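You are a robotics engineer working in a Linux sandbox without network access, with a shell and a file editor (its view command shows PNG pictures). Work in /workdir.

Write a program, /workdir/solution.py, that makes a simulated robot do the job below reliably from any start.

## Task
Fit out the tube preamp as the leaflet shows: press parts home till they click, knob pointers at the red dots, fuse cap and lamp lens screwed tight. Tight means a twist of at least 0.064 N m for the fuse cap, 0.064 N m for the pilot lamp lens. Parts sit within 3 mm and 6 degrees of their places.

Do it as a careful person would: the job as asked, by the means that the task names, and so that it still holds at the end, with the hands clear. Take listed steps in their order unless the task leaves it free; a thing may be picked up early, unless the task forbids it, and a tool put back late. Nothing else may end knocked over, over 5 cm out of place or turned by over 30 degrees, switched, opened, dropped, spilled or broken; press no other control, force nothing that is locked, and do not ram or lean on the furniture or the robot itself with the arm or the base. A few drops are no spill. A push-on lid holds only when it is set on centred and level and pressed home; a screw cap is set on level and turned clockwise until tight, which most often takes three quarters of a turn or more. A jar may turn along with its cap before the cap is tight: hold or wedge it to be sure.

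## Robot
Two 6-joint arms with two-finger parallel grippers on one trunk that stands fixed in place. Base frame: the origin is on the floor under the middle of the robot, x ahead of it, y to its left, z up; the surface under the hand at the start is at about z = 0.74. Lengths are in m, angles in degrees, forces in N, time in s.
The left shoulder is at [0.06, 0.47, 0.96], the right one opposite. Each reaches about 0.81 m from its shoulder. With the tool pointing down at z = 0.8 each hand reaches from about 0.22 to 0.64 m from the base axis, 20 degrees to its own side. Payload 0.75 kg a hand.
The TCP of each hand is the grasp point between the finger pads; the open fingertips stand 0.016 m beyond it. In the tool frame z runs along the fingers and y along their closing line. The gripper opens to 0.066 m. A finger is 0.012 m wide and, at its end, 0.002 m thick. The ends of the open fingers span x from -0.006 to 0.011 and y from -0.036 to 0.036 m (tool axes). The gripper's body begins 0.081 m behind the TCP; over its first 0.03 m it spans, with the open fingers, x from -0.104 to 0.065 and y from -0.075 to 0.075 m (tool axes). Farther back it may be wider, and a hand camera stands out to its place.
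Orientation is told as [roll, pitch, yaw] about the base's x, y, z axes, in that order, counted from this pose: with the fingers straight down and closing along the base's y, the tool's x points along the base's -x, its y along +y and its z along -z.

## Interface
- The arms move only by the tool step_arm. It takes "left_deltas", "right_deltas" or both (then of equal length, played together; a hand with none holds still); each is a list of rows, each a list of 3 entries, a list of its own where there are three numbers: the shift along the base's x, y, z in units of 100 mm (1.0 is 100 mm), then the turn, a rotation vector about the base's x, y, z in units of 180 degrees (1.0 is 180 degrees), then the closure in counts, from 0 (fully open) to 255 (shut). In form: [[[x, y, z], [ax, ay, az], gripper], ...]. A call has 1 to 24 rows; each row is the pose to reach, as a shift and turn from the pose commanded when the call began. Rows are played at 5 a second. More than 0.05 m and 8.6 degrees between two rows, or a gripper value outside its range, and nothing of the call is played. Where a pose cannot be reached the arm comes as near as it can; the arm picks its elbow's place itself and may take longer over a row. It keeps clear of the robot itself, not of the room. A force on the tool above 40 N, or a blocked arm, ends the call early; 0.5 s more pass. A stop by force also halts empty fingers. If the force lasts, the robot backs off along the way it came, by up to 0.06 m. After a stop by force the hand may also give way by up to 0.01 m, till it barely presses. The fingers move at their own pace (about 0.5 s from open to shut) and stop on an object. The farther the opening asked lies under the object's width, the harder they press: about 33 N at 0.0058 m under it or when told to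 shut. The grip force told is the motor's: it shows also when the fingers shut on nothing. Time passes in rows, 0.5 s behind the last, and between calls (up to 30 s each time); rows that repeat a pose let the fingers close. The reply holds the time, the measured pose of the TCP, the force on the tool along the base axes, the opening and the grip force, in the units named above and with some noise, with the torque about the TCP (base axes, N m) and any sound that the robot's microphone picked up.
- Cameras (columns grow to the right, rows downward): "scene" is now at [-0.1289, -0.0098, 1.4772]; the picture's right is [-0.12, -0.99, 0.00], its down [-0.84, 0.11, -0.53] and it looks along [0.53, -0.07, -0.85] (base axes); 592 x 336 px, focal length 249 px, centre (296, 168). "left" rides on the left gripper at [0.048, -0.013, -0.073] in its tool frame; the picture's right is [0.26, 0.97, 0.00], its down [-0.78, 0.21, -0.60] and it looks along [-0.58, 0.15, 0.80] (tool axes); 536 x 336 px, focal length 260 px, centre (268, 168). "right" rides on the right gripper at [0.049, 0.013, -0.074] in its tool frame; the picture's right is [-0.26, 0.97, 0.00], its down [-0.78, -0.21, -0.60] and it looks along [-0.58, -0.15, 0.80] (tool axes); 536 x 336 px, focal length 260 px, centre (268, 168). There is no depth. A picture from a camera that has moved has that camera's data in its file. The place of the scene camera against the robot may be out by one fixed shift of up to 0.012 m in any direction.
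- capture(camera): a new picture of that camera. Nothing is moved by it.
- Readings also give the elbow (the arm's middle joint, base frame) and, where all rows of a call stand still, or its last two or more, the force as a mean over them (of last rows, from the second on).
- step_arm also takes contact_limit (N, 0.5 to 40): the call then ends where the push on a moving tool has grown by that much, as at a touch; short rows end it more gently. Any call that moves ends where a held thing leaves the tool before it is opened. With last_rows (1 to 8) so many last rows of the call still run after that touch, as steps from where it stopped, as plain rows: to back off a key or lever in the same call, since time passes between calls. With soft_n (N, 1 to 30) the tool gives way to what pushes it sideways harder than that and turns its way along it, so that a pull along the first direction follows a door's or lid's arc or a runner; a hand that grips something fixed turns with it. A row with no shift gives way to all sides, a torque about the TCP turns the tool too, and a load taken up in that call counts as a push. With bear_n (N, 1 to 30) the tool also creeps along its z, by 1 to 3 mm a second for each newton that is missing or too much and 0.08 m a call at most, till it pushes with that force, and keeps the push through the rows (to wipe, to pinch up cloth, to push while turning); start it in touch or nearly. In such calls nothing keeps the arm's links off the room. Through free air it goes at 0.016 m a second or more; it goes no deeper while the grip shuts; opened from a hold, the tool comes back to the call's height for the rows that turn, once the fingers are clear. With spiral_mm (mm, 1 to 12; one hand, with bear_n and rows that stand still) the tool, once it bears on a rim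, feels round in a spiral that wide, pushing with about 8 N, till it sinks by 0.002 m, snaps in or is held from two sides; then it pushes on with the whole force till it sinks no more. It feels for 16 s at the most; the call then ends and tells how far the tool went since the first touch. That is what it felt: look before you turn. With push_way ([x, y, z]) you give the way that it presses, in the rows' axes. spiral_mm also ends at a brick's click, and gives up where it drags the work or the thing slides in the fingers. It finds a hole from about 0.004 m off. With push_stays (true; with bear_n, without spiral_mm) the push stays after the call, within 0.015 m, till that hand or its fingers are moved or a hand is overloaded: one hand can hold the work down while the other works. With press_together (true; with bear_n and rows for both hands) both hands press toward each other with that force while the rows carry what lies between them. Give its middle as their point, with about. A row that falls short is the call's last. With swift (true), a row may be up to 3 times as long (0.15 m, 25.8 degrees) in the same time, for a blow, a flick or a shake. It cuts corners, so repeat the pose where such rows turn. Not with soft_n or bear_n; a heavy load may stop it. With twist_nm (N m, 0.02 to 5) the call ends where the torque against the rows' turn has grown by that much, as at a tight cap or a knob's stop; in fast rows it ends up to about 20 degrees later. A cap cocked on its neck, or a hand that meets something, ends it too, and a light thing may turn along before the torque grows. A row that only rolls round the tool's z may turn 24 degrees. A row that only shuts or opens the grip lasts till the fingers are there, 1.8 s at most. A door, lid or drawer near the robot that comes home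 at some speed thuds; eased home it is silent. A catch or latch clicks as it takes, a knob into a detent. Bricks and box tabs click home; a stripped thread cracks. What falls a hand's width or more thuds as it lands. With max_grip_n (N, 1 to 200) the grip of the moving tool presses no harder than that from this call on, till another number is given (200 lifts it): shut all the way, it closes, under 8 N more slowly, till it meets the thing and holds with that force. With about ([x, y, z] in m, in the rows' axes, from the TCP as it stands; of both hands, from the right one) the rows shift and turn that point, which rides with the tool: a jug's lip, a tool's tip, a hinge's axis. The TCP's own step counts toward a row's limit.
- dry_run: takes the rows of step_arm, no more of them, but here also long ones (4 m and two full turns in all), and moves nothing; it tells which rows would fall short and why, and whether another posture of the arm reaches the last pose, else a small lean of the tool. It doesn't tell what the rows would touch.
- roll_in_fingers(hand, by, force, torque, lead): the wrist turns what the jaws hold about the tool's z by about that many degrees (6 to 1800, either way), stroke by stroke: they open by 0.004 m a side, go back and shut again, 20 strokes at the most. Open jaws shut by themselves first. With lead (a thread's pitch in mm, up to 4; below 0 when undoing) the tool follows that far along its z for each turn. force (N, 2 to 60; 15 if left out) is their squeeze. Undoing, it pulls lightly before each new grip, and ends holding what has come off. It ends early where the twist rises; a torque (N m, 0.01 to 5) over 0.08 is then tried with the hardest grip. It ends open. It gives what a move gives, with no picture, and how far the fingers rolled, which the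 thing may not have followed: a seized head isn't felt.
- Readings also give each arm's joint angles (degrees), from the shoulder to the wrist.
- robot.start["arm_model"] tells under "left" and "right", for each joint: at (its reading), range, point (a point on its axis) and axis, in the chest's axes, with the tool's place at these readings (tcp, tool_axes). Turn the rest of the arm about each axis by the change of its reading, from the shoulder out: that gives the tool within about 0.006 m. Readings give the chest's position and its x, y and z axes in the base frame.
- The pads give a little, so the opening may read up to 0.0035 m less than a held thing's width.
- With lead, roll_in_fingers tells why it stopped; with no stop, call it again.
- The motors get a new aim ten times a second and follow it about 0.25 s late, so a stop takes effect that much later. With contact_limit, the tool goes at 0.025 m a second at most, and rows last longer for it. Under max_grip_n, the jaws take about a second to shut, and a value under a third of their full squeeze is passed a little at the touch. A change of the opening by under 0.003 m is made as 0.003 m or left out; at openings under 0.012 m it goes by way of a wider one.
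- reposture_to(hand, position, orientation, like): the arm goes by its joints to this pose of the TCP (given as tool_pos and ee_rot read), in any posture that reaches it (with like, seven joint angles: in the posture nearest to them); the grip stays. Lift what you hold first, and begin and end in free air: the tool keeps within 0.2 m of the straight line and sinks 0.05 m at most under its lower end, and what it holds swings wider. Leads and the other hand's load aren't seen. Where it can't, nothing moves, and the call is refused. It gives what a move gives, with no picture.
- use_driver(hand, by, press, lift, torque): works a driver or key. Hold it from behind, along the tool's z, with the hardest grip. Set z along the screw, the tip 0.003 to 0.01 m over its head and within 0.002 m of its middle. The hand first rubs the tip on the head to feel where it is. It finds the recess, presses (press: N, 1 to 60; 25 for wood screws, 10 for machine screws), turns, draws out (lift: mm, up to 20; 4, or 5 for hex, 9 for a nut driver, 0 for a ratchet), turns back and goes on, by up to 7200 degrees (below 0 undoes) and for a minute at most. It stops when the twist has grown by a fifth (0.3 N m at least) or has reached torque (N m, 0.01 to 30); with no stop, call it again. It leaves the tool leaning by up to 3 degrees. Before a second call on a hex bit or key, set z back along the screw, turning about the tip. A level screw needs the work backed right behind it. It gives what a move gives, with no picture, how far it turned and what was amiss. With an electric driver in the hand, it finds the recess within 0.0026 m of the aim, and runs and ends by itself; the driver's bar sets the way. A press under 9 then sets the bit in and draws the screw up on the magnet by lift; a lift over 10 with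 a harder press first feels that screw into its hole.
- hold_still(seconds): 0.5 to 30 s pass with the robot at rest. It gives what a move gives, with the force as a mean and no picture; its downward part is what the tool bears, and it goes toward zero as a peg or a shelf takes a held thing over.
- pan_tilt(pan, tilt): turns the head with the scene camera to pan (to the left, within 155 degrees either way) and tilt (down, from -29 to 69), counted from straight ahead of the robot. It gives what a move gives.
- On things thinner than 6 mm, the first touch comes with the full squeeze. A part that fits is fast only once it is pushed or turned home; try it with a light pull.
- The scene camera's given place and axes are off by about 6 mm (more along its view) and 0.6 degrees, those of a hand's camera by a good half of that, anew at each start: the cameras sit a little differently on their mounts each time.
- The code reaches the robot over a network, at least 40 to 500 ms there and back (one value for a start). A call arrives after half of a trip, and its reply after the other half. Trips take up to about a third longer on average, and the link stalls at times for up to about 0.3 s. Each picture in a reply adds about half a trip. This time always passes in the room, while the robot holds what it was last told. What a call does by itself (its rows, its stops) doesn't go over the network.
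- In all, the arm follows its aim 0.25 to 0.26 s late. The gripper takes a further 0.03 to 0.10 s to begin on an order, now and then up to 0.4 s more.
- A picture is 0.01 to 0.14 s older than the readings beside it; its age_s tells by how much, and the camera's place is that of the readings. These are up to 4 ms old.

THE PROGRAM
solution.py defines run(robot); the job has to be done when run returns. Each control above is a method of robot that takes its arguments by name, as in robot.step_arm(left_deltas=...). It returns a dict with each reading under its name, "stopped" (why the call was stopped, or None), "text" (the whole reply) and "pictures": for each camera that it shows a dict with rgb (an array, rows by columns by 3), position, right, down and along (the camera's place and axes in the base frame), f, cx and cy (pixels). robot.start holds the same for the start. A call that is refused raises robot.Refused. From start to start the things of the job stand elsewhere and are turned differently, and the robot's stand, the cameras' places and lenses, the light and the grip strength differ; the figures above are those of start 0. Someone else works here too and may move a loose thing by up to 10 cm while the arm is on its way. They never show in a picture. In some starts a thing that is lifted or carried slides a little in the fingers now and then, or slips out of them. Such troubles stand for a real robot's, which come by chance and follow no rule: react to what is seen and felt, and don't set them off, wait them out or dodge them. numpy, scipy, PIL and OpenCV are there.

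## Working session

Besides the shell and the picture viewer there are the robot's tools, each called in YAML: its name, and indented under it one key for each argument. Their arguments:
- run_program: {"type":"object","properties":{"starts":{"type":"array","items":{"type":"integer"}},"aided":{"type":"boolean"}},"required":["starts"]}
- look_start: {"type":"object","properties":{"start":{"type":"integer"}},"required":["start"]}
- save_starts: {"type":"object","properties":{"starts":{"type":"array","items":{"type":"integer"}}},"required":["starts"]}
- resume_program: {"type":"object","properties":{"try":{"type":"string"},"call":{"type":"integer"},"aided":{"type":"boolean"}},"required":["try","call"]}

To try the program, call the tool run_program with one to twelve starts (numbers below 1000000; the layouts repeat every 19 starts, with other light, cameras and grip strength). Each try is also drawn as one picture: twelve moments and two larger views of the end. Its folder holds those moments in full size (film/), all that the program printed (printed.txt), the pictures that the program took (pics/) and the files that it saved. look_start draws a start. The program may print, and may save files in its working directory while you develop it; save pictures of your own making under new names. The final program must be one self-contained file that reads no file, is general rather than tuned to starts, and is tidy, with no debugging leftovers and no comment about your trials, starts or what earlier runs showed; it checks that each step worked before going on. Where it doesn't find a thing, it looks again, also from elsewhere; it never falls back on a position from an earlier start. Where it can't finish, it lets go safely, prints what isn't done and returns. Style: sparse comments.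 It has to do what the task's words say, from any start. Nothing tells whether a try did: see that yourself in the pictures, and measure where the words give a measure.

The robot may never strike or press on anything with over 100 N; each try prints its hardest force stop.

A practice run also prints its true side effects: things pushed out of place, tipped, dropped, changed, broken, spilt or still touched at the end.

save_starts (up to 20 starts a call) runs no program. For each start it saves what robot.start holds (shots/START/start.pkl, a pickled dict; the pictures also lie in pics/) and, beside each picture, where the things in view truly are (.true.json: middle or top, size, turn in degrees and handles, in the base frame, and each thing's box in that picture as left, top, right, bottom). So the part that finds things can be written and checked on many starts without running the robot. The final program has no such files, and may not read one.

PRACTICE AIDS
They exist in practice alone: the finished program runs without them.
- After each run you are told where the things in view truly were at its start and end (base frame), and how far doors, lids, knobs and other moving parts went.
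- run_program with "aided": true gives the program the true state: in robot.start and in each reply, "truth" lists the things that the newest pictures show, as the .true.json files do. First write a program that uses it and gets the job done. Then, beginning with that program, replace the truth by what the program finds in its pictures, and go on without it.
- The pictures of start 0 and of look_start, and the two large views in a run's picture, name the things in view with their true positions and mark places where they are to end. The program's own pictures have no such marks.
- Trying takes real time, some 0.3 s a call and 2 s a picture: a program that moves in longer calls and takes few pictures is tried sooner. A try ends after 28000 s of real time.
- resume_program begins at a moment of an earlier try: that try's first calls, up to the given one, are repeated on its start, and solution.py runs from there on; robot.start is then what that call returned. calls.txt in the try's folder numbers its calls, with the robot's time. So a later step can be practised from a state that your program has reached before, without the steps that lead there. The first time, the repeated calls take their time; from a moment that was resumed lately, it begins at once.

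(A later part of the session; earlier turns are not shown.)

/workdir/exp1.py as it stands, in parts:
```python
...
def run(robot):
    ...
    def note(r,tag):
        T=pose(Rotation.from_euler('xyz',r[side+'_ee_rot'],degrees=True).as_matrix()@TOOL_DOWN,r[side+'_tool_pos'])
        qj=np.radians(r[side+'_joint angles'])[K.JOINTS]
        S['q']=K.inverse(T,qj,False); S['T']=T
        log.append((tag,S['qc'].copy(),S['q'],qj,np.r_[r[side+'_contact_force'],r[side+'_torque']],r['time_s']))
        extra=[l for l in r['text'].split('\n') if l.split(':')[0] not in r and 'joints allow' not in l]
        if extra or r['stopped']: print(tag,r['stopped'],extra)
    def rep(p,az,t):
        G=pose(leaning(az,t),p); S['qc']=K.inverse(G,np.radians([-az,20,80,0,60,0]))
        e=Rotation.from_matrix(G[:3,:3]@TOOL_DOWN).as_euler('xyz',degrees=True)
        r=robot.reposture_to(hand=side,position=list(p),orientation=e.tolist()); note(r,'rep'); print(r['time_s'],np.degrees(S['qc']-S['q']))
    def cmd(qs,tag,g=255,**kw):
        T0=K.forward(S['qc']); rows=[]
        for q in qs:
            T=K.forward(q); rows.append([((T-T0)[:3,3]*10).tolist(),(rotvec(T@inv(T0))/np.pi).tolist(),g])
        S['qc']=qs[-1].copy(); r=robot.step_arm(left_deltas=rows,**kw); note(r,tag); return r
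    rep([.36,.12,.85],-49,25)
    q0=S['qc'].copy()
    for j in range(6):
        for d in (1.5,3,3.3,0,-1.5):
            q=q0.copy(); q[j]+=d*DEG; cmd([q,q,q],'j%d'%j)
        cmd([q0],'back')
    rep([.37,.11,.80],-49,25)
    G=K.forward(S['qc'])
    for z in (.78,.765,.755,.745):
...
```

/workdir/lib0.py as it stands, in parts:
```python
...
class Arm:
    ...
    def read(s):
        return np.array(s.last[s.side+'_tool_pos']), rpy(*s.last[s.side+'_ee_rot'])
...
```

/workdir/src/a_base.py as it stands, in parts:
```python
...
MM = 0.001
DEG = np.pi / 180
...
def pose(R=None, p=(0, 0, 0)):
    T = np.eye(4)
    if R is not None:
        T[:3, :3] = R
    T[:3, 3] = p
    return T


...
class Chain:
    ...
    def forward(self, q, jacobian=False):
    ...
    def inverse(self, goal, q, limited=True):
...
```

```bash
cd /workdir; cat > sh2.py <<'E'
exec(open('src/a_base.py').read())
import pickle,sys
np.set_printoptions(precision=2,suppress=True,linewidth=200,formatter={'float':lambda x:'%6.2f'%x})
L=pickle.load(open(sys.argv[1],'rb')); print(np.degrees(L[0][1]))
for tag,qc,q,qj,w,t in L[:37]:
    print('%5s'%tag,'qj-qc',np.degrees(qj-qc),'q-qj',np.degrees(q-qj))
E
python3 sh2.py runs/006_start7/log.pkl | cut -c1-200; python3 -c "
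import pickle
for s in (2,7):
  m=pickle.load(open(f'/workdir/shots/{s}/start.pkl','rb'))['arm_model']['left']; print(m['at'],m['point'],m['axis'],m['tcp'],m['tool_axes'])"
```

```text
[ 49.47  18.02 112.78  -0.49  24.26   0.83]
  rep qj-qc [  0.03   0.18  -0.08  -0.11   0.64   0.27] q-qj [ -0.05   0.10  -0.03   0.10  -0.02  -0.01]
   j0 qj-qc [ -0.07   0.28   0.22  -0.01   0.14  -0.13] q-qj [ -0.05  -0.06   0.02  -0.10  -0.01   0.11]
   j0 qj-qc [ -0.17   0.38   0.32   0.29   0.04  -0.43] q-qj [  0.02   0.04  -0.02  -0.13   0.04   0.14]
   j0 qj-qc [ -0.07   0.38   0.32  -0.11   0.04   0.07] q-qj [ -0.04   0.00   0.09  -0.11  -0.04   0.13]
   j0 qj-qc [  0.03   0.48   0.32  -0.11  -0.16  -0.13] q-qj [ -0.04   0.07  -0.00   0.09  -0.01  -0.04]
   j0 qj-qc [  0.03   0.58   0.22   0.39   0.14  -0.53] q-qj [  0.01   0.03   0.02   0.03   0.00   0.00]
 back qj-qc [ -0.17   0.48   0.42   0.29   0.04  -0.23] q-qj [ -0.01   0.03   0.07  -0.05  -0.15   0.03]
   j1 qj-qc [ -0.07   0.08   0.42  -0.31  -0.06   0.47] q-qj [ -0.01  -0.02   0.06  -0.01   0.02  -0.07]
   j1 qj-qc [ -0.07   0.28   0.42   0.29   0.24  -0.53] q-qj [  0.01  -0.00   0.07   0.09  -0.11  -0.15]
   j1 qj-qc [ -0.07   0.18   0.42   0.39   0.24  -0.63] q-qj [  0.00  -0.05   0.04   0.00  -0.13  -0.06]
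   j1 qj-qc [ -0.07   1.68   0.42  -0.21   0.04   0.17] q-qj [ -0.01  -0.05   0.06   0.08  -0.06  -0.12]
   j1 qj-qc [ -0.07   1.68   0.42  -0.41   0.34   0.47] q-qj [ -0.01  -0.05   0.04   0.07  -0.03  -0.05]
 back qj-qc [ -0.07   0.08   0.42  -0.01  -0.06  -0.23] q-qj [ -0.02   0.04   0.01   0.06   0.01  -0.08]
   j2 qj-qc [ -0.07   0.28   0.12   0.49  -0.06  -0.63] q-qj [ -0.04  -0.05   0.10  -0.02  -0.10   0.02]
   j2 qj-qc [ -0.17   0.28  -0.08   0.39   0.04  -0.43] q-qj [ -0.02   0.04   0.08   0.08  -0.06  -0.17]
   j2 qj-qc [ -0.17   0.28   0.12   0.29   0.04  -0.43] q-qj [  0.08   0.03   0.01  -0.15  -0.09   0.22]
   j2 qj-qc [ -0.07   0.38   0.72   0.19   0.04  -0.13] q-qj [  0.03   0.03   0.03   0.01  -0.01   0.00]
   j2 qj-qc [  0.03   0.48   0.72   0.19   0.24  -0.13] q-qj [ -0.04  -0.00  -0.03  -0.04  -0.01   0.08]
 back qj-qc [ -0.07   0.38   0.02   0.09   0.14  -0.03] q-qj [ -0.01   0.04   0.01   0.05   0.10   0.00]
   j3 qj-qc [ -0.07   0.38   0.22  -0.61   0.14   0.57] q-qj [  0.01  -0.01   0.08   0.12  -0.04  -0.18]
   j3 qj-qc [ -0.07   0.38   0.22  -0.31   0.14   0.27] q-qj [  0.02   0.06   0.08  -0.02  -0.05  -0.01]
   j3 qj-qc [ -0.07   0.48   0.22   0.19   0.24  -0.23] q-qj [  0.02  -0.03   0.03   0.10  -0.04  -0.08]
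   j3 qj-qc [  0.03   0.48   0.22   0.39  -0.16  -0.23] q-qj [ -0.06  -0.02   0.09   0.04  -0.01  -0.10]
   j3 qj-qc [  0.03   0.48   0.32  -0.31  -0.06   0.47] q-qj [ -0.00  -0.03  -0.03  -0.07   0.02   0.09]
 back qj-qc [  0.03   0.48   0.32  -0.31   0.14   0.17] q-qj [ -0.01  -0.01  -0.02  -0.07  -0.01   0.10]
   j4 qj-qc [  0.03   0.48   0.32  -0.41  -0.26   0.47] q-qj [ -0.02  -0.03   0.06  -0.10  -0.07   0.10]
   j4 qj-qc [  0.03   0.48   0.32  -0.11  -0.56   0.27] q-qj [ -0.01  -0.00   0.06   0.02   0.00   0.01]
   j4 qj-qc [  0.03   0.48   0.32  -0.21  -0.06   0.37] q-qj [  0.02  -0.02   0.06  -0.08   0.02   0.12]
   j4 qj-qc [  0.03   0.48   0.32  -0.71   0.44   0.87] q-qj [ -0.03   0.00   0.05   0.07   0.01  -0.11]
   j4 qj-qc [  0.03   0.48   0.32   0.29   0.44  -0.33] q-qj [ -0.02   0.02   0.09   0.04  -0.05  -0.06]
 back qj-qc [  0.03   0.48   0.32   0.19  -0.26  -0.33] q-qj [  0.00   0.00   0.07  -0.02  -0.02   0.02]
   j5 qj-qc [  0.03   0.48   0.42  -0.11   0.04   0.07] q-qj [  0.03   0.00   0.02  -0.06  -0.07   0.11]
   j5 qj-qc [  0.13   0.48   0.42  -0.61   0.14   0.87] q-qj [ -0.05   0.03  -0.02   0.11  -0.07  -0.24]
   j5 qj-qc [  0.13   0.48   0.32  -0.71   0.14   0.57] q-qj [ -0.05   0.03   0.08   0.21  -0.07  -0.24]
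   j5 qj-qc [  0.13   0.48   0.32  -0.21   0.14   0.07] q-qj [ -0.03   0.02   0.08   0.09  -0.04  -0.05]
   j5 qj-qc [  0.13   0.48   0.32   0.09   0.24  -0.03] q-qj [ -0.02   0.00   0.10   0.03  -0.05  -0.04]
 back qj-qc [  0.13   0.48   0.32  -0.51   0.34   0.27] q-qj [ -0.00   0.02   0.06  -0.02  -0.02   0.05]
[19.07, 12.87, 0.01, 81.34, 0.07, 86.67, 18.87] [[0.06, 0.47, -0.0481], [0.06, 0.47, 0.0], [0.06, 0.47, 0.0], [0.178, 0.4292, 0.2792], [0.3666, 0.364, 0.2645], [0.4608, 0.3315, 0.2572], [0.4592, 0.3319, 0.1524]] [[0.0, 0.0, -1.0], [0.3267, 0.9451, 0.0], [0.0, 0.0, 0.0], [0.3267, 0.9451, 0.0], [-0.9426, 0.3258, 0.0734], [0.3266, 0.9452, -0.0013], [0.015, -0.0038, 0.9999]] [0.4579, 0.3322, 0.0574] [[-0.9999, 0.0026, 0.0142], [0.0026, 1.0, 0.0038], [-0.0142, 0.0038, -0.9999]]
[-55.68, 1.67, 0.0, 87.59, -0.02, 92.41, -55.54] [[0.06, 0.47, -0.048], [0.06, 0.47, 0.0], [0.06, 0.47, 0.0], [0.0985, 0.5264, 0.2981], [0.2112, 0.6916, 0.3007], [0.2676, 0.7741, 0.302], [0.2659, 0.7717, 0.1973]] [[0.0, 0.0, -1.0], [-0.8259, 0.5638, 0.0], [0.0, 0.0, 0.0], [-0.8259, 0.5638, 0.0], [-0.5637, -0.8259, -0.013], [-0.8259, 0.5638, 0.0004], [0.0166, 0.0237, 0.9996]] [0.2644, 0.7694, 0.1024] [[-0.9999, -0.0031, 0.0159], [-0.0035, 0.9997, -0.0237], [-0.0159, -0.0237, -0.9996]]
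```

```bash
cd /workdir; python3 - <<'E'
s=open('exp1.py').read()
i=s.index("    rep([.36,.12,.85]"); 
s=s[:i]+'''    rep([.53,.08,.92],-39.7,28)
    q0=S['qc'].copy(); G=K.forward(q0)
    for k in range(4): cmd([q0],'z1')
    for k in range(4): cmd([q0]*3,'z3')
    for k in range(3): note(robot.hold_still(seconds=1),'hold')
    P=lambda d: K.inverse(pose(G[:3,:3],G[:3,3]+np.array(d)*MM),q0)
    for k in range(1,5): cmd([P([0,0,-2*k])],'d2')
    for k in range(5,9): cmd([P([0,0,-2*k])]*3,'d2h')
    for k in range(2):
        cmd([P([0,0,10])],'U1'); cmd([P([0,0,-16])],'D1')
    for k in range(3):
        cmd([P([0,0,z]) for z in np.linspace(-16,10,14)[1:]],'Us'); cmd([P([0,0,z]) for z in np.linspace(10,-16,14)[1:]],'Ds')
    q0=S['qc'].copy()
    for j in (3,4):
        for d in (.3,.6,.9,1.2,1.5,.9,.3,0,-.3):
            q=q0.copy(); q[j]+=d*DEG; cmd([q],'j%d'%j)
    pickle.dump(log,open('log.pkl','wb'))
'''
open('exp2.py','w').write(s)
E
cat src/a_base.py exp2.py > solution.py; sed -i 's/L\[:37\]/L/; s/,.q-qj.,np.degrees(q-qj))/,w,t)/; s/np.degrees(qj-qc)/np.degrees(q-qc)/' sh2.py
```

```text
(no output)
```

run_program:
  starts: [7]

```text
start 7: the program ran to its end; ended at 62 s after 48 calls; force stops 0; side effects: none; picture: runs/007_start7/film.png
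truly, at the start (base frame, m): preamp chassis middle [0.529, 0.05, 0.808], turned -90.0 degrees; small vacuum tube middle [0.489, 0.35, 0.788], turned -90.0 degrees; tube shield middle [0.679, -0.165, 0.783], turned -90.0 degrees; small vacuum tube middle [0.489, 0.285, 0.788], turned -90.0 degrees; tube shield middle [0.679, -0.225, 0.783], turned -90.0 degrees; small vacuum tube middle [0.549, 0.35, 0.788], turned -90.0 degrees; tube shield middle [0.617, -0.165, 0.783], turned -90.0 degrees; small vacuum tube middle [0.549, 0.285, 0.788], turned -90.0 degrees; tube shield middle [0.617, -0.225, 0.783], turned -90.0 degrees; input transformer middle [0.619, 0.355, 0.788], turned -90.0 degrees; input transformer middle [0.619, 0.28, 0.788], turned -90.0 degrees; large rectifier tube middle [0.682, 0.318, 0.8], turned -90.0 degrees; gain knob middle [0.544, -0.165, 0.761], turned -90.0 degrees; level knob middle [0.544, -0.225, 0.761], turned -90.0 degrees; gain knob middle [0.479, -0.165, 0.761], turned -90.0 degrees; level knob middle [0.479, -0.225, 0.761], turned -90.0 degrees
truly, at the end (base frame, m): preamp chassis middle [0.529, 0.05, 0.808], turned -90.0 degrees; small vacuum tube middle [0.489, 0.35, 0.788], turned -90.0 degrees; tube shield middle [0.679, -0.165, 0.783], turned -90.0 degrees; small vacuum tube middle [0.489, 0.285, 0.788], turned -90.0 degrees; tube shield middle [0.679, -0.225, 0.783], turned -90.0 degrees; small vacuum tube middle [0.549, 0.35, 0.788], turned -90.0 degrees; tube shield middle [0.617, -0.165, 0.783], turned -90.0 degrees; small vacuum tube middle [0.549, 0.285, 0.788], turned -90.0 degrees; tube shield middle [0.617, -0.225, 0.783], turned -90.0 degrees; input transformer middle [0.619, 0.355, 0.788], turned -90.0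 degrees; input transformer middle [0.619, 0.28, 0.788], turned -90.0 degrees; large rectifier tube middle [0.682, 0.318, 0.8], turned -90.0 degrees; gain knob middle [0.544, -0.165, 0.761], turned -90.0 degrees; level knob middle [0.544, -0.225, 0.761], turned -90.0 degrees; gain knob middle [0.479, -0.165, 0.761], turned -90.0 degrees; level knob middle [0.479, -0.225, 0.761], turned -90.0 degrees
2.6 [  -0.20   -0.50   -0.60    0.15   -0.70    0.08]
```

```bash
cd /workdir; python3 sh2.py runs/007_start7/log.pkl
```

```text
[ 39.67  36.24  67.36   0.01  48.45  -0.08]
  rep qj-qc [  0.20   0.50   0.60  -0.15   0.70  -0.08] [-11.20   8.40   0.40   0.17   0.29   0.01] 2.6
   z1 qj-qc [  0.09   0.47   0.63   0.19   0.20  -0.40] [ -8.30   5.50   0.40   0.08  -0.08  -0.01] 3.8
   z1 qj-qc [  0.08   0.48   0.60   0.19   0.22  -0.41] [ -7.30   4.90   0.80   0.06  -0.07   0.00] 4.7
   z1 qj-qc [  0.10   0.49   0.61   0.12   0.20  -0.26] [ -6.90   6.20   1.70   0.05  -0.04  -0.03] 5.5
   z1 qj-qc [  0.09   0.51   0.58   0.12   0.21  -0.27] [ -6.30   4.70   1.20   0.06  -0.09  -0.04] 6.3
   z3 qj-qc [  0.08   0.52   0.55   0.13   0.23  -0.28] [ -6.20   4.30   0.50   0.04  -0.01  -0.02] 7.5
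   z3 qj-qc [  0.08   0.53   0.56   0.13   0.21  -0.28] [ -6.10   4.20   0.10   0.04  -0.04  -0.02] 8.8
   z3 qj-qc [  0.08   0.54   0.53   0.13   0.22  -0.29] [ -6.00   3.70   0.70   0.03  -0.05   0.00] 10.0
   z3 qj-qc [  0.07   0.57   0.51   0.14   0.22  -0.30] [ -4.50   3.70   0.90   0.06  -0.05   0.01] 11.2
 hold qj-qc [  0.07   0.57   0.52   0.14   0.21  -0.30] [ -3.40   3.40   1.00   0.08  -0.02  -0.04] 12.8
 hold qj-qc [  0.06   0.61   0.53   0.14   0.16  -0.30] [ -4.50   2.90   1.40   0.02  -0.03  -0.01] 14.4
 hold qj-qc [  0.06   0.63   0.51   0.14   0.16  -0.31] [ -4.10   3.40   1.10   0.04  -0.02   0.01] 16.1
   d2 qj-qc [  0.05   0.50   0.36   0.15   0.24  -0.32] [  0.00  -0.30   3.50   0.24   0.18  -0.01] 16.9
   d2 qj-qc [  0.08   0.50   0.10   0.13   0.40  -0.28] [ -1.00   0.80   3.30   0.28   0.21  -0.03] 17.7
   d2 qj-qc [  0.06   0.34   0.30   0.15   0.26  -0.32] [  1.80  -2.30   3.90   0.19   0.23  -0.01] 18.5
   d2 qj-qc [  0.07   0.29   0.34   0.14   0.17  -0.30] [  1.50  -2.40   3.80   0.23   0.24   0.00] 19.3
  d2h qj-qc [  0.05   0.24   0.39   0.16   0.17  -0.33] [  0.80  -1.70   4.20   0.24   0.26  -0.01] 20.5
  d2h qj-qc [  0.05   0.27   0.42   0.16   0.12  -0.33] [  1.90  -1.90   4.60   0.24   0.27  -0.01] 21.8
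  d2h qj-qc [  0.05   0.19   0.44   0.15   0.17  -0.33] [  1.40  -0.40   4.40   0.23   0.17  -0.01] 23.0
  d2h qj-qc [  0.06   0.29   0.32   0.15   0.29  -0.32] [ -0.20   1.70   3.40   0.15   0.25  -0.02] 24.2
   U1 qj-qc [  0.05   1.94   0.82   0.08  -0.05  -0.19] [ -0.20  -0.70  -5.30  -0.13  -0.25  -0.01] 25.0
   D1 qj-qc [  0.06   0.31   0.16   0.15   0.42  -0.31] [  1.60  -1.30   4.10   0.21   0.17   0.00] 25.9
   U1 qj-qc [  0.04   1.93   1.21   0.09  -0.34  -0.20] [  1.50  -1.00  -6.90  -0.18  -0.24  -0.02] 26.7
   D1 qj-qc [ -0.01   0.43   0.08   0.33   0.29  -0.50] [  0.30  -0.40   4.40   0.17   0.19   0.02] 27.5
   Us qj-qc [  0.04   1.98   0.77   0.09  -0.06  -0.21] [ -0.30  -0.70  -6.80  -0.15  -0.27   0.00] 30.7
   Ds qj-qc [  0.00   0.34   0.33   0.33   0.23  -0.49] [  2.40  -2.20   4.20   0.24   0.20   0.04] 34.0
   Us qj-qc [  0.01   1.90   0.89   0.23  -0.19  -0.32] [ -0.60   0.10  -5.00  -0.15  -0.29   0.02] 37.2
   Ds qj-qc [ -0.03   0.32   0.20   0.34   0.28  -0.53] [  0.90  -1.50   4.90   0.22   0.25   0.04] 40.4
   Us qj-qc [  0.00   1.87   0.96   0.24  -0.13  -0.33] [  0.00  -0.70  -7.00  -0.16  -0.28  -0.04] 43.6
   Ds qj-qc [ -0.04   0.38   0.08   0.35   0.44  -0.55] [ -0.30  -0.40   3.60   0.21   0.22   0.00] 46.9
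   j3 qj-qc [ -0.03   0.44   0.19   0.00   0.08  -0.06] [  1.30  -1.80   4.50   0.18   0.29  -0.03] 47.7
   j3 qj-qc [ -0.03   0.42   0.41  -0.42  -0.03   0.20] [  3.00  -1.10   3.20   0.16   0.31   0.04] 48.5
   j3 qj-qc [ -0.02   0.41   0.40  -0.08   0.09   0.03] [ -3.70   2.00   1.70   0.04  -0.19  -0.05] 49.3
   j3 qj-qc [ -0.02   0.41   0.41  -0.38   0.08   0.03] [ -3.60   4.10   0.70  -0.22  -0.24   0.01] 50.1
   j3 qj-qc [ -0.01   0.50   0.33  -0.11   0.16   0.00] [ -4.40   4.10   1.30  -0.09  -0.35  -0.02] 50.9
   j3 qj-qc [ -0.02   0.46   0.43  -0.00   0.01   0.07] [  2.70  -2.50   3.20   0.02   0.23   0.00] 51.7
   j3 qj-qc [  0.02   0.48   0.43   0.00  -0.01   0.34] [ -2.70   3.60   1.20  -0.08   0.04   0.02] 52.5
   j3 qj-qc [ -0.02   0.54   0.31   0.23   0.14  -0.09] [ -2.30   1.60   2.10  -0.05   0.11   0.06] 53.4
   j3 qj-qc [ -0.02   0.55   0.31   0.16   0.14  -0.10] [ -5.80   4.80   1.00  -0.13  -0.01   0.00] 54.2
   j4 qj-qc [  0.01   0.58   0.31  -0.15   0.40   0.11] [ -6.60   5.50   0.90  -0.02  -0.20  -0.03] 55.1
   j4 qj-qc [ -0.02   0.55   0.46   0.01  -0.21  -0.02] [  2.60  -3.00   3.90   0.31   0.21  -0.02] 55.9
   j4 qj-qc [  0.02   0.54   0.50  -0.15  -0.13   0.12] [ -1.00   0.20   1.90  -0.10  -0.04   0.03] 56.7
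   j4 qj-qc [ -0.02   0.55   0.49  -0.13  -0.15   0.07] [ -2.40   2.60   0.80  -0.21  -0.10  -0.01] 57.6
   j4 qj-qc [ -0.00   0.55   0.49  -0.14  -0.14   0.09] [ -5.50   5.10   0.50  -0.24  -0.16   0.02] 58.4
   j4 qj-qc [ -0.02   0.58   0.46  -0.20   0.46   0.03] [ -7.60   7.20   1.60   0.07   0.23   0.02] 59.2
   j4 qj-qc [ -0.02   0.57   0.47  -0.21   0.45   0.04] [ -4.80   4.90   1.10   0.29   0.20  -0.03] 60.0
   j4 qj-qc [ -0.00   0.64   0.34  -0.21   0.52   0.05] [ -5.00   4.30   1.90   0.25   0.20  -0.07] 60.8
   j4 qj-qc [  0.01   0.60   0.46  -0.22   0.34   0.07] [ -5.00   4.10   1.10   0.26   0.17  -0.03] 61.6
```

```bash
cd /workdir; ls; ls src runs v; cat src/a_base.py; cat vis0.py
```

```text
T.pkl
X.pkl
X2.pkl
c1.py
c2.py
cal.pkl
exp1.py
exp2.py
f1.py
f2.py
f3.py
f4.py
kin.py
lib0.py
m1.py
m2.py
m3.py
m4.py
mont.py
pics
runs
sh1.py
sh2.py
shots
solution.py
src
start0
t.py
v
vis0.py
runs:
002_start4
003_start2
004_start2
005_start2
005_start5
005_start6
006_start7
007_start7

src:
a_base.py

v:
a.png
b.png
c.png
d.png
"""Fits out the tube preamp with two arms, guided by the hand cameras."""
import cv2
import numpy as np
from scipy.optimize import least_squares
from scipy.spatial.transform import Rotation

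MM = 0.001
DEG = np.pi / 180
UP = np.array([0.0, 0.0, 1.0])
TOOL_DOWN = np.diag([-1.0, 1.0, -1.0])


class Trouble(Exception):
    pass


# ---------------------------------------------------------------- geometry

def pose(R=None, p=(0, 0, 0)):
    T = np.eye(4)
    if R is not None:
        T[:3, :3] = R
    T[:3, 3] = p
    return T


def inv(T):
    return pose(T[:3, :3].T, -T[:3, :3].T @ T[:3, 3])


def rot(v):
    return cv2.Rodrigues(np.asarray(v, float))[0]


def rotvec(R):
    return Rotation.from_matrix(R[:3, :3]).as_rotvec()


def screw(v):
    return pose(rot(v[3:6]), v[:3])


def unscrew(T):
    return np.r_[T[:3, 3], rotvec(T)]


def apply(T, X):
    return np.asarray(X) @ T[:3, :3].T + T[:3, 3]


def norm(v):
    return np.linalg.norm(v, axis=-1)


def unit(v):
    return v / np.maximum(norm(v), 1e-12)[..., None]


def raised(T, dz):
    return pose(T[:3, :3], T[:3, 3] + UP * dz)


def leaning(heading, tilt, roll=0.0):
    """Tool axes with the fingers leaning from straight down toward a heading (degrees)."""
    return Rotation.from_euler('ZYZ', [heading, -tilt, roll], degrees=True).as_matrix() @ TOOL_DOWN


def blend(A, B, t):
    return pose(rot(t * rotvec(B @ inv(A))) @ A[:3, :3], A[:3, 3] + t * (B[:3, 3] - A[:3, 3]))


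def turn_between(a, b):
    axis = np.cross(a, b)
    return rot(unit(axis) * np.arctan2(norm(axis), a @ b))


class Chain:
    """Kinematics of one arm."""
    JOINTS = [0, 1, 3, 4, 5, 6]

    def __init__(self, start, side):
        model = start['arm_model'][side]
        chest = pose(np.array(start['chest axes']).T, start['chest position'])
        self.zero = np.radians(model['at'])[self.JOINTS]
        self.limits = np.radians(model['range'])[self.JOINTS] + [DEG, -DEG]
        self.limits[2, 0] = 20 * DEG
        self.points = apply(chest, np.array(model['point'])[self.JOINTS])
        self.axes = unit(np.array(model['axis'])[self.JOINTS] @ chest[:3, :3].T)
        axes = Rotation.from_matrix(np.array(model['tool_axes']).T).as_matrix()
        self.tool = chest @ pose(axes, model['tcp'])

    def forward(self, q, jacobian=False):
        T, points, axes = np.eye(4), [], []
        for point, axis, angle in zip(self.points, self.axes, q - self.zero):
            points.append(T[:3, :3] @ point + T[:3, 3])
            axes.append(T[:3, :3] @ axis)
            R = rot(axis * angle)
            T = T @ pose(R, point - R @ point)
        T = T @ self.tool
        if not jacobian:
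            return T
        return T, np.vstack([np.cross(axes, T[:3, 3] - np.array(points)).T, np.array(axes).T])

    def inverse(self, goal, q, limited=True):
        for _ in range(40):
            T, J = self.forward(q, True)
            error = np.r_[goal[:3, 3] - T[:3, 3], rotvec(goal @ inv(T))]
            if np.abs(error).max() < 2e-6:
                return q
            step = np.linalg.solve(J.T @ J + 1e-6 * np.eye(6), J.T @ error)
            q = q + step * min(1.0, 0.35 / np.abs(step).max())
            if limited:
                q = np.clip(q, *self.limits.T)
        return None
from lib0 import *
from scipy.optimize import least_squares
def hom(R,p):
    T=np.eye(4); T[:3,:3]=R; T[:3,3]=p; return T
def inv(T): return hom(T[:3,:3].T,-T[:3,:3].T@T[:3,3])
def rod(v): return cv2.Rodrigues(np.asarray(v,float))[0]
def rvec(R): return Rot.from_matrix(R).as_rotvec()
def tw(v): return hom(rod(v[3:6]),v[:3])
def app(T,X): return X@T[:3,:3].T+T[:3,3]
class Shot:
    def __init__(s,p):
        s.rgb=np.asarray(p['rgb'],np.float32); s.f=p['f']; s.c=np.array([p['cx'],p['cy']])-.5
        s.T=hom(Rot.from_matrix(np.c_[p['right'],p['down'],p['along']]).as_matrix(),p['position'])
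        s.size=np.array(s.rgb.shape[1::-1])
    def proj(s,T,X):
        Y=(X-T[:3,3])@T[:3,:3]
        return Y[...,:2]/np.maximum(Y[...,2:],1e-3)*s.f+s.c
    def get(s,uv,img=None):
        uv=uv.astype(np.float32)
        return cv2.remap(s.rgb if img is None else img,uv[...,0],uv[...,1],cv2.INTER_CUBIC,borderMode=cv2.BORDER_CONSTANT,borderValue=0)
    def inside(s,uv,m=1): return ((uv>m)&(uv<s.size-1-m)).all(-1)
KY=(128,78,20,-30)
MARKS=[(-40.5,y,2.8,2.8) for y in KY]+[(-62+20*np.cos(a),y+20*np.sin(a),1.1,1.1) for y in KY for a in np.radians([45,90,135,-45,-90,-135])]
MARKS+=[(35.2,115.2,2.7,14),(35.2,50.1,2.7,14),(35.1,-21.6,2.5,17.1)]+[(-19.8,y,2.9,4.9) for y in (128.4,78.4,28.4,-21.7)]+[(-85.3,y,2.9,w) for y,w in ((128.5,13.2),(78.3,16.4),(20.4,13.1),(-29.6,16.4),(-82.8,14.7),(-130.8,16.9))]
MARKS=np.array(MARKS)/1000
def mark(sh,T,m,pad=.0022):
    c=np.r_[m[:2],0]; dist=np.linalg.norm(c-T[:3,3]); px=dist/sh.f
    pad=max(pad,2.5*px); st=min(px*.6,.0004)
    gx,gy=np.meshgrid(*[np.linspace(-h-pad,h+pad,int(2*(h+pad)/st)+1) for h in m[2:4]],indexing='ij')
    X=np.stack([gx,gy,0*gx],-1)+c; uv=sh.proj(T,X)
    if not sh.inside(uv).all(): return None
    g=sh.get(uv)[...,1]
    b=np.ones(g.shape,bool); b[1:-1,1:-1]=False
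    A=np.stack([gx*0+1,gx,gy],-1); co=np.linalg.lstsq(A[b],g[b],rcond=None)[0]; bg=A@co
    if bg.min()<50: return None
    d=1-g/bg
    if d.max()<.15 or np.abs(d[b]).max()>.3*d.max()+.02: return None
    w=np.maximum(d-.15*d.max(),0)
    x=(X*w[...,None]).sum((0,1))/w.sum()
    return sh.proj(T,x)
def ring(c,r,n=48):
    a=np.arange(n)*2*np.pi/n; e=np.c_[np.cos(a),np.sin(a),0*a]
    return np.asarray(c)+r*e,e
MARKS[28:,:2]=np.array([[35.29,116.87],[35.29,51.98],[35.35,-21.41],[-19.86,128.59],[-19.84,78.42],[-19.67,28.13],[-19.82,-21.88],[-85.42,129.05],[-85.62,79.77],[-85.35,20.88],[-85.6,-28.8],[-85.09,-83.21],[-85.52,-129.98]])/1000
MXYZ=np.c_[MARKS[:,:2],np.zeros(len(MARKS))]
def blobs(sh):
    g=sh.rgb[...,1]
    bg=cv2.morphologyEx(g,cv2.MORPH_CLOSE,np.ones((21,21),np.uint8))
    d=1-g/np.maximum(bg,1)
    n,lab,st,c=cv2.connectedComponentsWithStats(((d>.22)&(bg>110)).astype(np.uint8))
    col=np.stack([np.bincount(lab.ravel(),sh.rgb[...,k].ravel(),n) for k in range(3)],1)
    ok=(st[:,2:4].max(1)<22); ok[0]=False
    red=(col[:,0]>1.5*col[:,1])&(col[:,0]>1.5*col[:,2])&(st[:,4]>4)
    return c[ok],red[ok]
def ground(sh,T,uv,z=0):
    d=np.c_[(uv-sh.c)/sh.f,np.ones(len(uv))]@T[:3,:3].T
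    return T[:3,3]+d*(z-T[2,3])/np.minimum(d[:,2:],-1e-3)
def pnp(sh,T0,X,uv,sp=.02,sr=.15,scale=.3,T=None):
    v=np.zeros(6) if T is None else np.r_[(inv(T0)@T)[:3,3],rvec((inv(T0)@T)[:3,:3])]
    f=lambda v: np.r_[(sh.proj(T0@tw(v),X)-uv).ravel()/scale,v[:3]/sp,v[3:]/sr]
    s=least_squares(f,v,loss='soft_l1',x_scale=[.001]*3+[.01]*3,max_nfev=30)
    return T0@tw(s.x)
def search(sh,T0):
    uv,red=blobs(sh); G=ground(sh,T0,uv); G=G[:,0]+1j*G[:,1]; M=MARKS[:28,0]+1j*MARKS[:28,1]
    R=np.nonzero(red&(abs(G)<.35))[0]; C=[]
    for i in R:
        for j in R:
            for a in range(4):
                for b in range(a+1,4):
                    k=(G[i]-G[j])/(M[a]-M[b])
                    if not .7<abs(k)<1.4 or abs(np.angle(k))>.4: continue
                    D=abs((G[i]+k*(M-M[a]))[:,None]-G[None])+1.*((np.arange(28)<4)[:,None]!=red[None])
                    C.append((np.maximum(0,1-(D.min(1)/.007)**2).sum(),D.argmin(1),D.min(1)<.006))
    best=(0,None)
    for _,idx,ok in sorted(C,key=lambda c:-c[0])[:4]:
        if ok.sum()<5: continue
        T=None
        for tol in (5,3,1.5):
            T=pnp(sh,T0,MXYZ[:28][ok],uv[idx[ok]],T=T)
            D=np.linalg.norm(sh.proj(T,MXYZ[:28])[:,None]-uv[None],axis=2)+99*((np.arange(28)<4)[:,None]!=red[None])
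            idx,ok=D.argmin(1),D.min(1)<tol
        T,n,e=refine(sh,T0,T)
        if n>best[0]: best=(n,T)
    return best
def refine(sh,T0,T):
    for it in range(2):
        O=[(k,mark(sh,T,m)) for k,m in enumerate(MARKS)]; O=[o for o in O if o[1] is not None]
        if len(O)<4: return T,0,9
        X,uv=MXYZ[[o[0] for o in O]],np.array([o[1] for o in O])
        T=pnp(sh,T0,X,uv,T=T); e=np.linalg.norm(sh.proj(T,X)-uv,axis=1)
    return T,(e<.7).sum(),np.median(e)
```

```bash
cd /workdir; cat c2.py; cat mont.py; cat exp2.py; cat lib0.py
```

```text
from vis0 import *
np.set_printoptions(precision=2,suppress=True,linewidth=200,formatter={'float':lambda x:'%6.2f'%x})
out=pickle.load(open('cal.pkl','rb'))
import sys
mode=int(sys.argv[1])
for st in out:
    s0=pickle.load(open(f'shots/{st}/start.pkl','rb'))
    for side in ('left','right'):
        K=Kin(s0,side); D=[]
        for o in out[st]:
            if o[0]!=side: continue
            r=o[1]; p=np.array(r[side+'_tool_pos']); R=rpy(*r[side+'_ee_rot'])
            q=K.ik(p,R,np.radians(r[side+'_joint angles'])[[0,1,3,4,5,6]])[0]
            pp,RR,J=K.fk(q)
            # gravity lever of each joint, taken at a point behind the tcp
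            Jc=J[:3]+np.cross(J[3:].T,-RR[:,2]*.11).T
            D.append((q,inv(hom(R,p))@o[2],o[3],Jc[2],o[4]))
        C=D[0][1]
        def res(v):
            W=hom(rod([0,0,v[15]]),v[12:15]+[.529,.05,.8]); E=[]
            for q,_,T,g,n in D:
                p,R,_=K.fk(q+v[:6]+(v[16:22]*g if mode else 0)); e=inv(hom(R,p)@C@tw(v[6:12]))@W@T
                E.append(np.r_[e[:3,3]*1000,np.degrees(rvec(e[:3,:3]))])
            return np.array(E)
        f=lambda v: np.r_[(res(v)/[.5,.5,.5,.2,.2,.2]).ravel(),v[:6]/.06,v[6:9]/.003,v[9:12]/.006,v[12:14]/.001,v[14]/.01,v[15]/.002,v[16:]/.2]
        s=least_squares(f,np.zeros(22),loss='soft_l1'); v=s.x
        print(st,side,len(D),'dq',np.degrees(v[:6]),'cam',v[6:9]*1000,np.degrees(v[9:12]),'W',v[12:15]*1000,'c',np.degrees(v[16:])); print('   rms',np.sqrt((res(v)**2).mean(0)))
        if st==2 and side=='right': print(res(v))
import sys, cv2, numpy as np
def mont(files, out, cols=3, scale=1.0, labels=None):
    ims=[cv2.imread(f) if isinstance(f,str) else f for f in files]
    ims=[cv2.resize(i,None,fx=scale,fy=scale,interpolation=cv2.INTER_CUBIC) for i in ims]
    h=max(i.shape[0] for i in ims); w=max(i.shape[1] for i in ims)
    rows=(len(ims)+cols-1)//cols
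    M=np.zeros((rows*h,cols*w,3),np.uint8)
    for k,i in enumerate(ims):
        M[k//cols*h:k//cols*h+i.shape[0],k%cols*w:k%cols*w+i.shape[1]]=i
        if labels: cv2.putText(M,str(labels[k]),(k%cols*w+3,k//cols*h+14),0,0.5,(0,255,255),1)
    cv2.imwrite(out,M)
if __name__=='__main__':
    mont(sys.argv[4:],sys.argv[1],int(sys.argv[2]),float(sys.argv[3]),[f.split('/')[-1] for f in sys.argv[4:]])
import pickle
np.set_printoptions(precision=2,suppress=True,linewidth=200,formatter={'float':lambda x:'%7.2f'%x})
def run(robot):
    side='left'; K=Chain(robot.start,side); log=[]
    S={}
    def note(r,tag):
        T=pose(Rotation.from_euler('xyz',r[side+'_ee_rot'],degrees=True).as_matrix()@TOOL_DOWN,r[side+'_tool_pos'])
        qj=np.radians(r[side+'_joint angles'])[K.JOINTS]
        S['q']=K.inverse(T,qj,False); S['T']=T
        log.append((tag,S['qc'].copy(),S['q'],qj,np.r_[r[side+'_contact_force'],r[side+'_torque']],r['time_s']))
        extra=[l for l in r['text'].split('\n') if l.split(':')[0] not in r and 'joints allow' not in l]
        if extra or r['stopped']: print(tag,r['stopped'],extra)
    def rep(p,az,t):
        G=pose(leaning(az,t),p); S['qc']=K.inverse(G,np.radians([-az,20,80,0,60,0]))
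        e=Rotation.from_matrix(G[:3,:3]@TOOL_DOWN).as_euler('xyz',degrees=True)
        r=robot.reposture_to(hand=side,position=list(p),orientation=e.tolist()); note(r,'rep'); print(r['time_s'],np.degrees(S['qc']-S['q']))
    def cmd(qs,tag,g=255,**kw):
        T0=K.forward(S['qc']); rows=[]
        for q in qs:
            T=K.forward(q); rows.append([((T-T0)[:3,3]*10).tolist(),(rotvec(T@inv(T0))/np.pi).tolist(),g])
        S['qc']=qs[-1].copy(); r=robot.step_arm(left_deltas=rows,**kw); note(r,tag); return r
    rep([.53,.08,.92],-39.7,28)
    q0=S['qc'].copy(); G=K.forward(q0)
    for k in range(4): cmd([q0],'z1')
    for k in range(4): cmd([q0]*3,'z3')
    for k in range(3): note(robot.hold_still(seconds=1),'hold')
    P=lambda d: K.inverse(pose(G[:3,:3],G[:3,3]+np.array(d)*MM),q0)
    for k in range(1,5): cmd([P([0,0,-2*k])],'d2')
    for k in range(5,9): cmd([P([0,0,-2*k])]*3,'d2h')
    for k in range(2):
        cmd([P([0,0,10])],'U1'); cmd([P([0,0,-16])],'D1')
    for k in range(3):
        cmd([P([0,0,z]) for z in np.linspace(-16,10,14)[1:]],'Us'); cmd([P([0,0,z]) for z in np.linspace(10,-16,14)[1:]],'Ds')
    q0=S['qc'].copy()
    for j in (3,4):
        for d in (.3,.6,.9,1.2,1.5,.9,.3,0,-.3):
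            q=q0.copy(); q[j]+=d*DEG; cmd([q],'j%d'%j)
    pickle.dump(log,open('log.pkl','wb'))
import numpy as np, cv2, pickle
from scipy.spatial.transform import Rotation as Rot
np.set_printoptions(precision=4,suppress=True,linewidth=160)
R0=np.diag([-1.,1,-1])
def rpy(r,p,y): return Rot.from_euler('xyz',[r,p,y],degrees=True).as_matrix()@R0
def ori(az,tilt,roll=0):
    return Rot.from_euler('ZYZ',[az,-tilt,roll],degrees=True).as_matrix()@R0
class Kin:
    def __init__(s,start,side):
        m=start['arm_model'][side]; k=[0,1,3,4,5,6]
        s.q0=np.radians(m['at'])[k]; s.lim=np.radians(m['range'])[k]
        s.pt=np.array(m['point'])[k]+start['chest position']; s.ax=np.array(m['axis'])[k]
        s.ax/=np.linalg.norm(s.ax,axis=1)[:,None]
        s.tcp=np.array(m['tcp'])+start['chest position']; s.Rt=np.array(m['tool_axes']).T
        u,_,v=np.linalg.svd(s.Rt); s.Rt=u@v
    def fk(s,q):
        R=np.eye(3); t=np.zeros(3); P=[];A=[]
        for i in range(6):
            P.append(R@s.pt[i]+t); A.append(R@s.ax[i])
            Ri=cv2.Rodrigues(s.ax[i]*(q[i]-s.q0[i]))[0]
            t=R@(s.pt[i]-Ri@s.pt[i])+t; R=R@Ri
        p=R@s.tcp+t; P=np.array(P);A=np.array(A)
        return p,R@s.Rt,np.vstack([np.cross(A,p-P).T,A.T])
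    def ik(s,p,R,q=None):
        q=s.q0.copy() if q is None else q.copy()
        for _ in range(100):
            pp,RR,J=s.fk(q); e=np.r_[p-pp,Rot.from_matrix(R@RR.T).as_rotvec()]
            if np.abs(e).max()<1e-5: break
            d=np.linalg.solve(J.T@J+1e-5*np.eye(6),J.T@e); d*=min(1,0.3/np.abs(d).max())
            q=np.clip(q+d,s.lim[:,0],s.lim[:,1]); q[2]=max(q[2],np.radians(22))
        return q,np.linalg.norm(e[:3]),np.linalg.norm(e[3:])
class Arm:
    def __init__(s,robot,side):
        s.r=robot; s.side=side; s.last=robot.start; s.g=0
        s.K=Kin(robot.start if 'arm_model' in robot.start else pickle.load(open('/workdir/shots/2/start.pkl','rb')),side)
        s.p,s.R=s.read(); s.sg=1 if side=='left' else -1
    def read(s):
        return np.array(s.last[s.side+'_tool_pos']), rpy(*s.last[s.side+'_ee_rot'])
    def q(s): return np.radians(s.last[s.side+'_joint angles'])[[0,1,3,4,5,6]]
    def az(s,p): return np.degrees(np.arctan2(p[1]-.47*s.sg,p[0]-.06))
    def rows(s,rows,**kw):
        s.last=s.r.step_arm(**{s.side+'_deltas':rows},**kw)
        t=[l for l in s.last['text'].split('\n') if l.split(':')[0] not in s.last and 'joints allow' not in l]
        if s.last['stopped'] or t: print('STOP',s.last['stopped'],t)
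        return s.last
    def play(s,poses,hold=1,**kw):
        while poses:
            c,poses=poses[:24-hold],poses[24-hold:]
            rows=[[((p-s.p)*10).tolist(),(Rot.from_matrix(R@s.R.T).as_rotvec()/np.pi).tolist(),s.g] for p,R in c]
            if not poses: rows+=[rows[-1]]*hold
            s.rows(rows,**kw); s.p,s.R=c[-1]
        return s.last
    def go(s,p=None,R=None,g=None,step=0.04,astep=8,hold=1,**kw):
        p=s.p if p is None else np.array(p,float); R=s.R if R is None else R
        if g is not None: s.g=g
        d=p-s.p; rv=Rot.from_matrix(R@s.R.T).as_rotvec()
        n=max(1,int(np.ceil(max(np.linalg.norm(d)/step,np.degrees(np.linalg.norm(rv))/astep))))
        return s.play([(s.p+d*i/n,cv2.Rodrigues(rv*i/n)[0]@s.R) for i in range(1,n+1)],hold,**kw)
    def goj(s,p,R,q6=0):
        p=np.array(p,float)
        q0=s.K.ik(s.p,s.R,s.q())[0]
        q1,e,er=s.K.ik(p,R,np.radians([-s.sg*s.az(p),20,80,0,60,q6]))
        if e>1e-3 or er>1e-2: print('unreachable',p,e,er); return
        n=1
        while True:
            P=[s.K.fk(q0+(q1-q0)*i/n)[:2] for i in range(n+1)]
            if all(np.linalg.norm(a[0]-b[0])<.04 and Rot.from_matrix(a[1]@b[1].T).magnitude()<.14 for a,b in zip(P,P[1:])): break
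            n+=1
        return s.play(P[1:])
```

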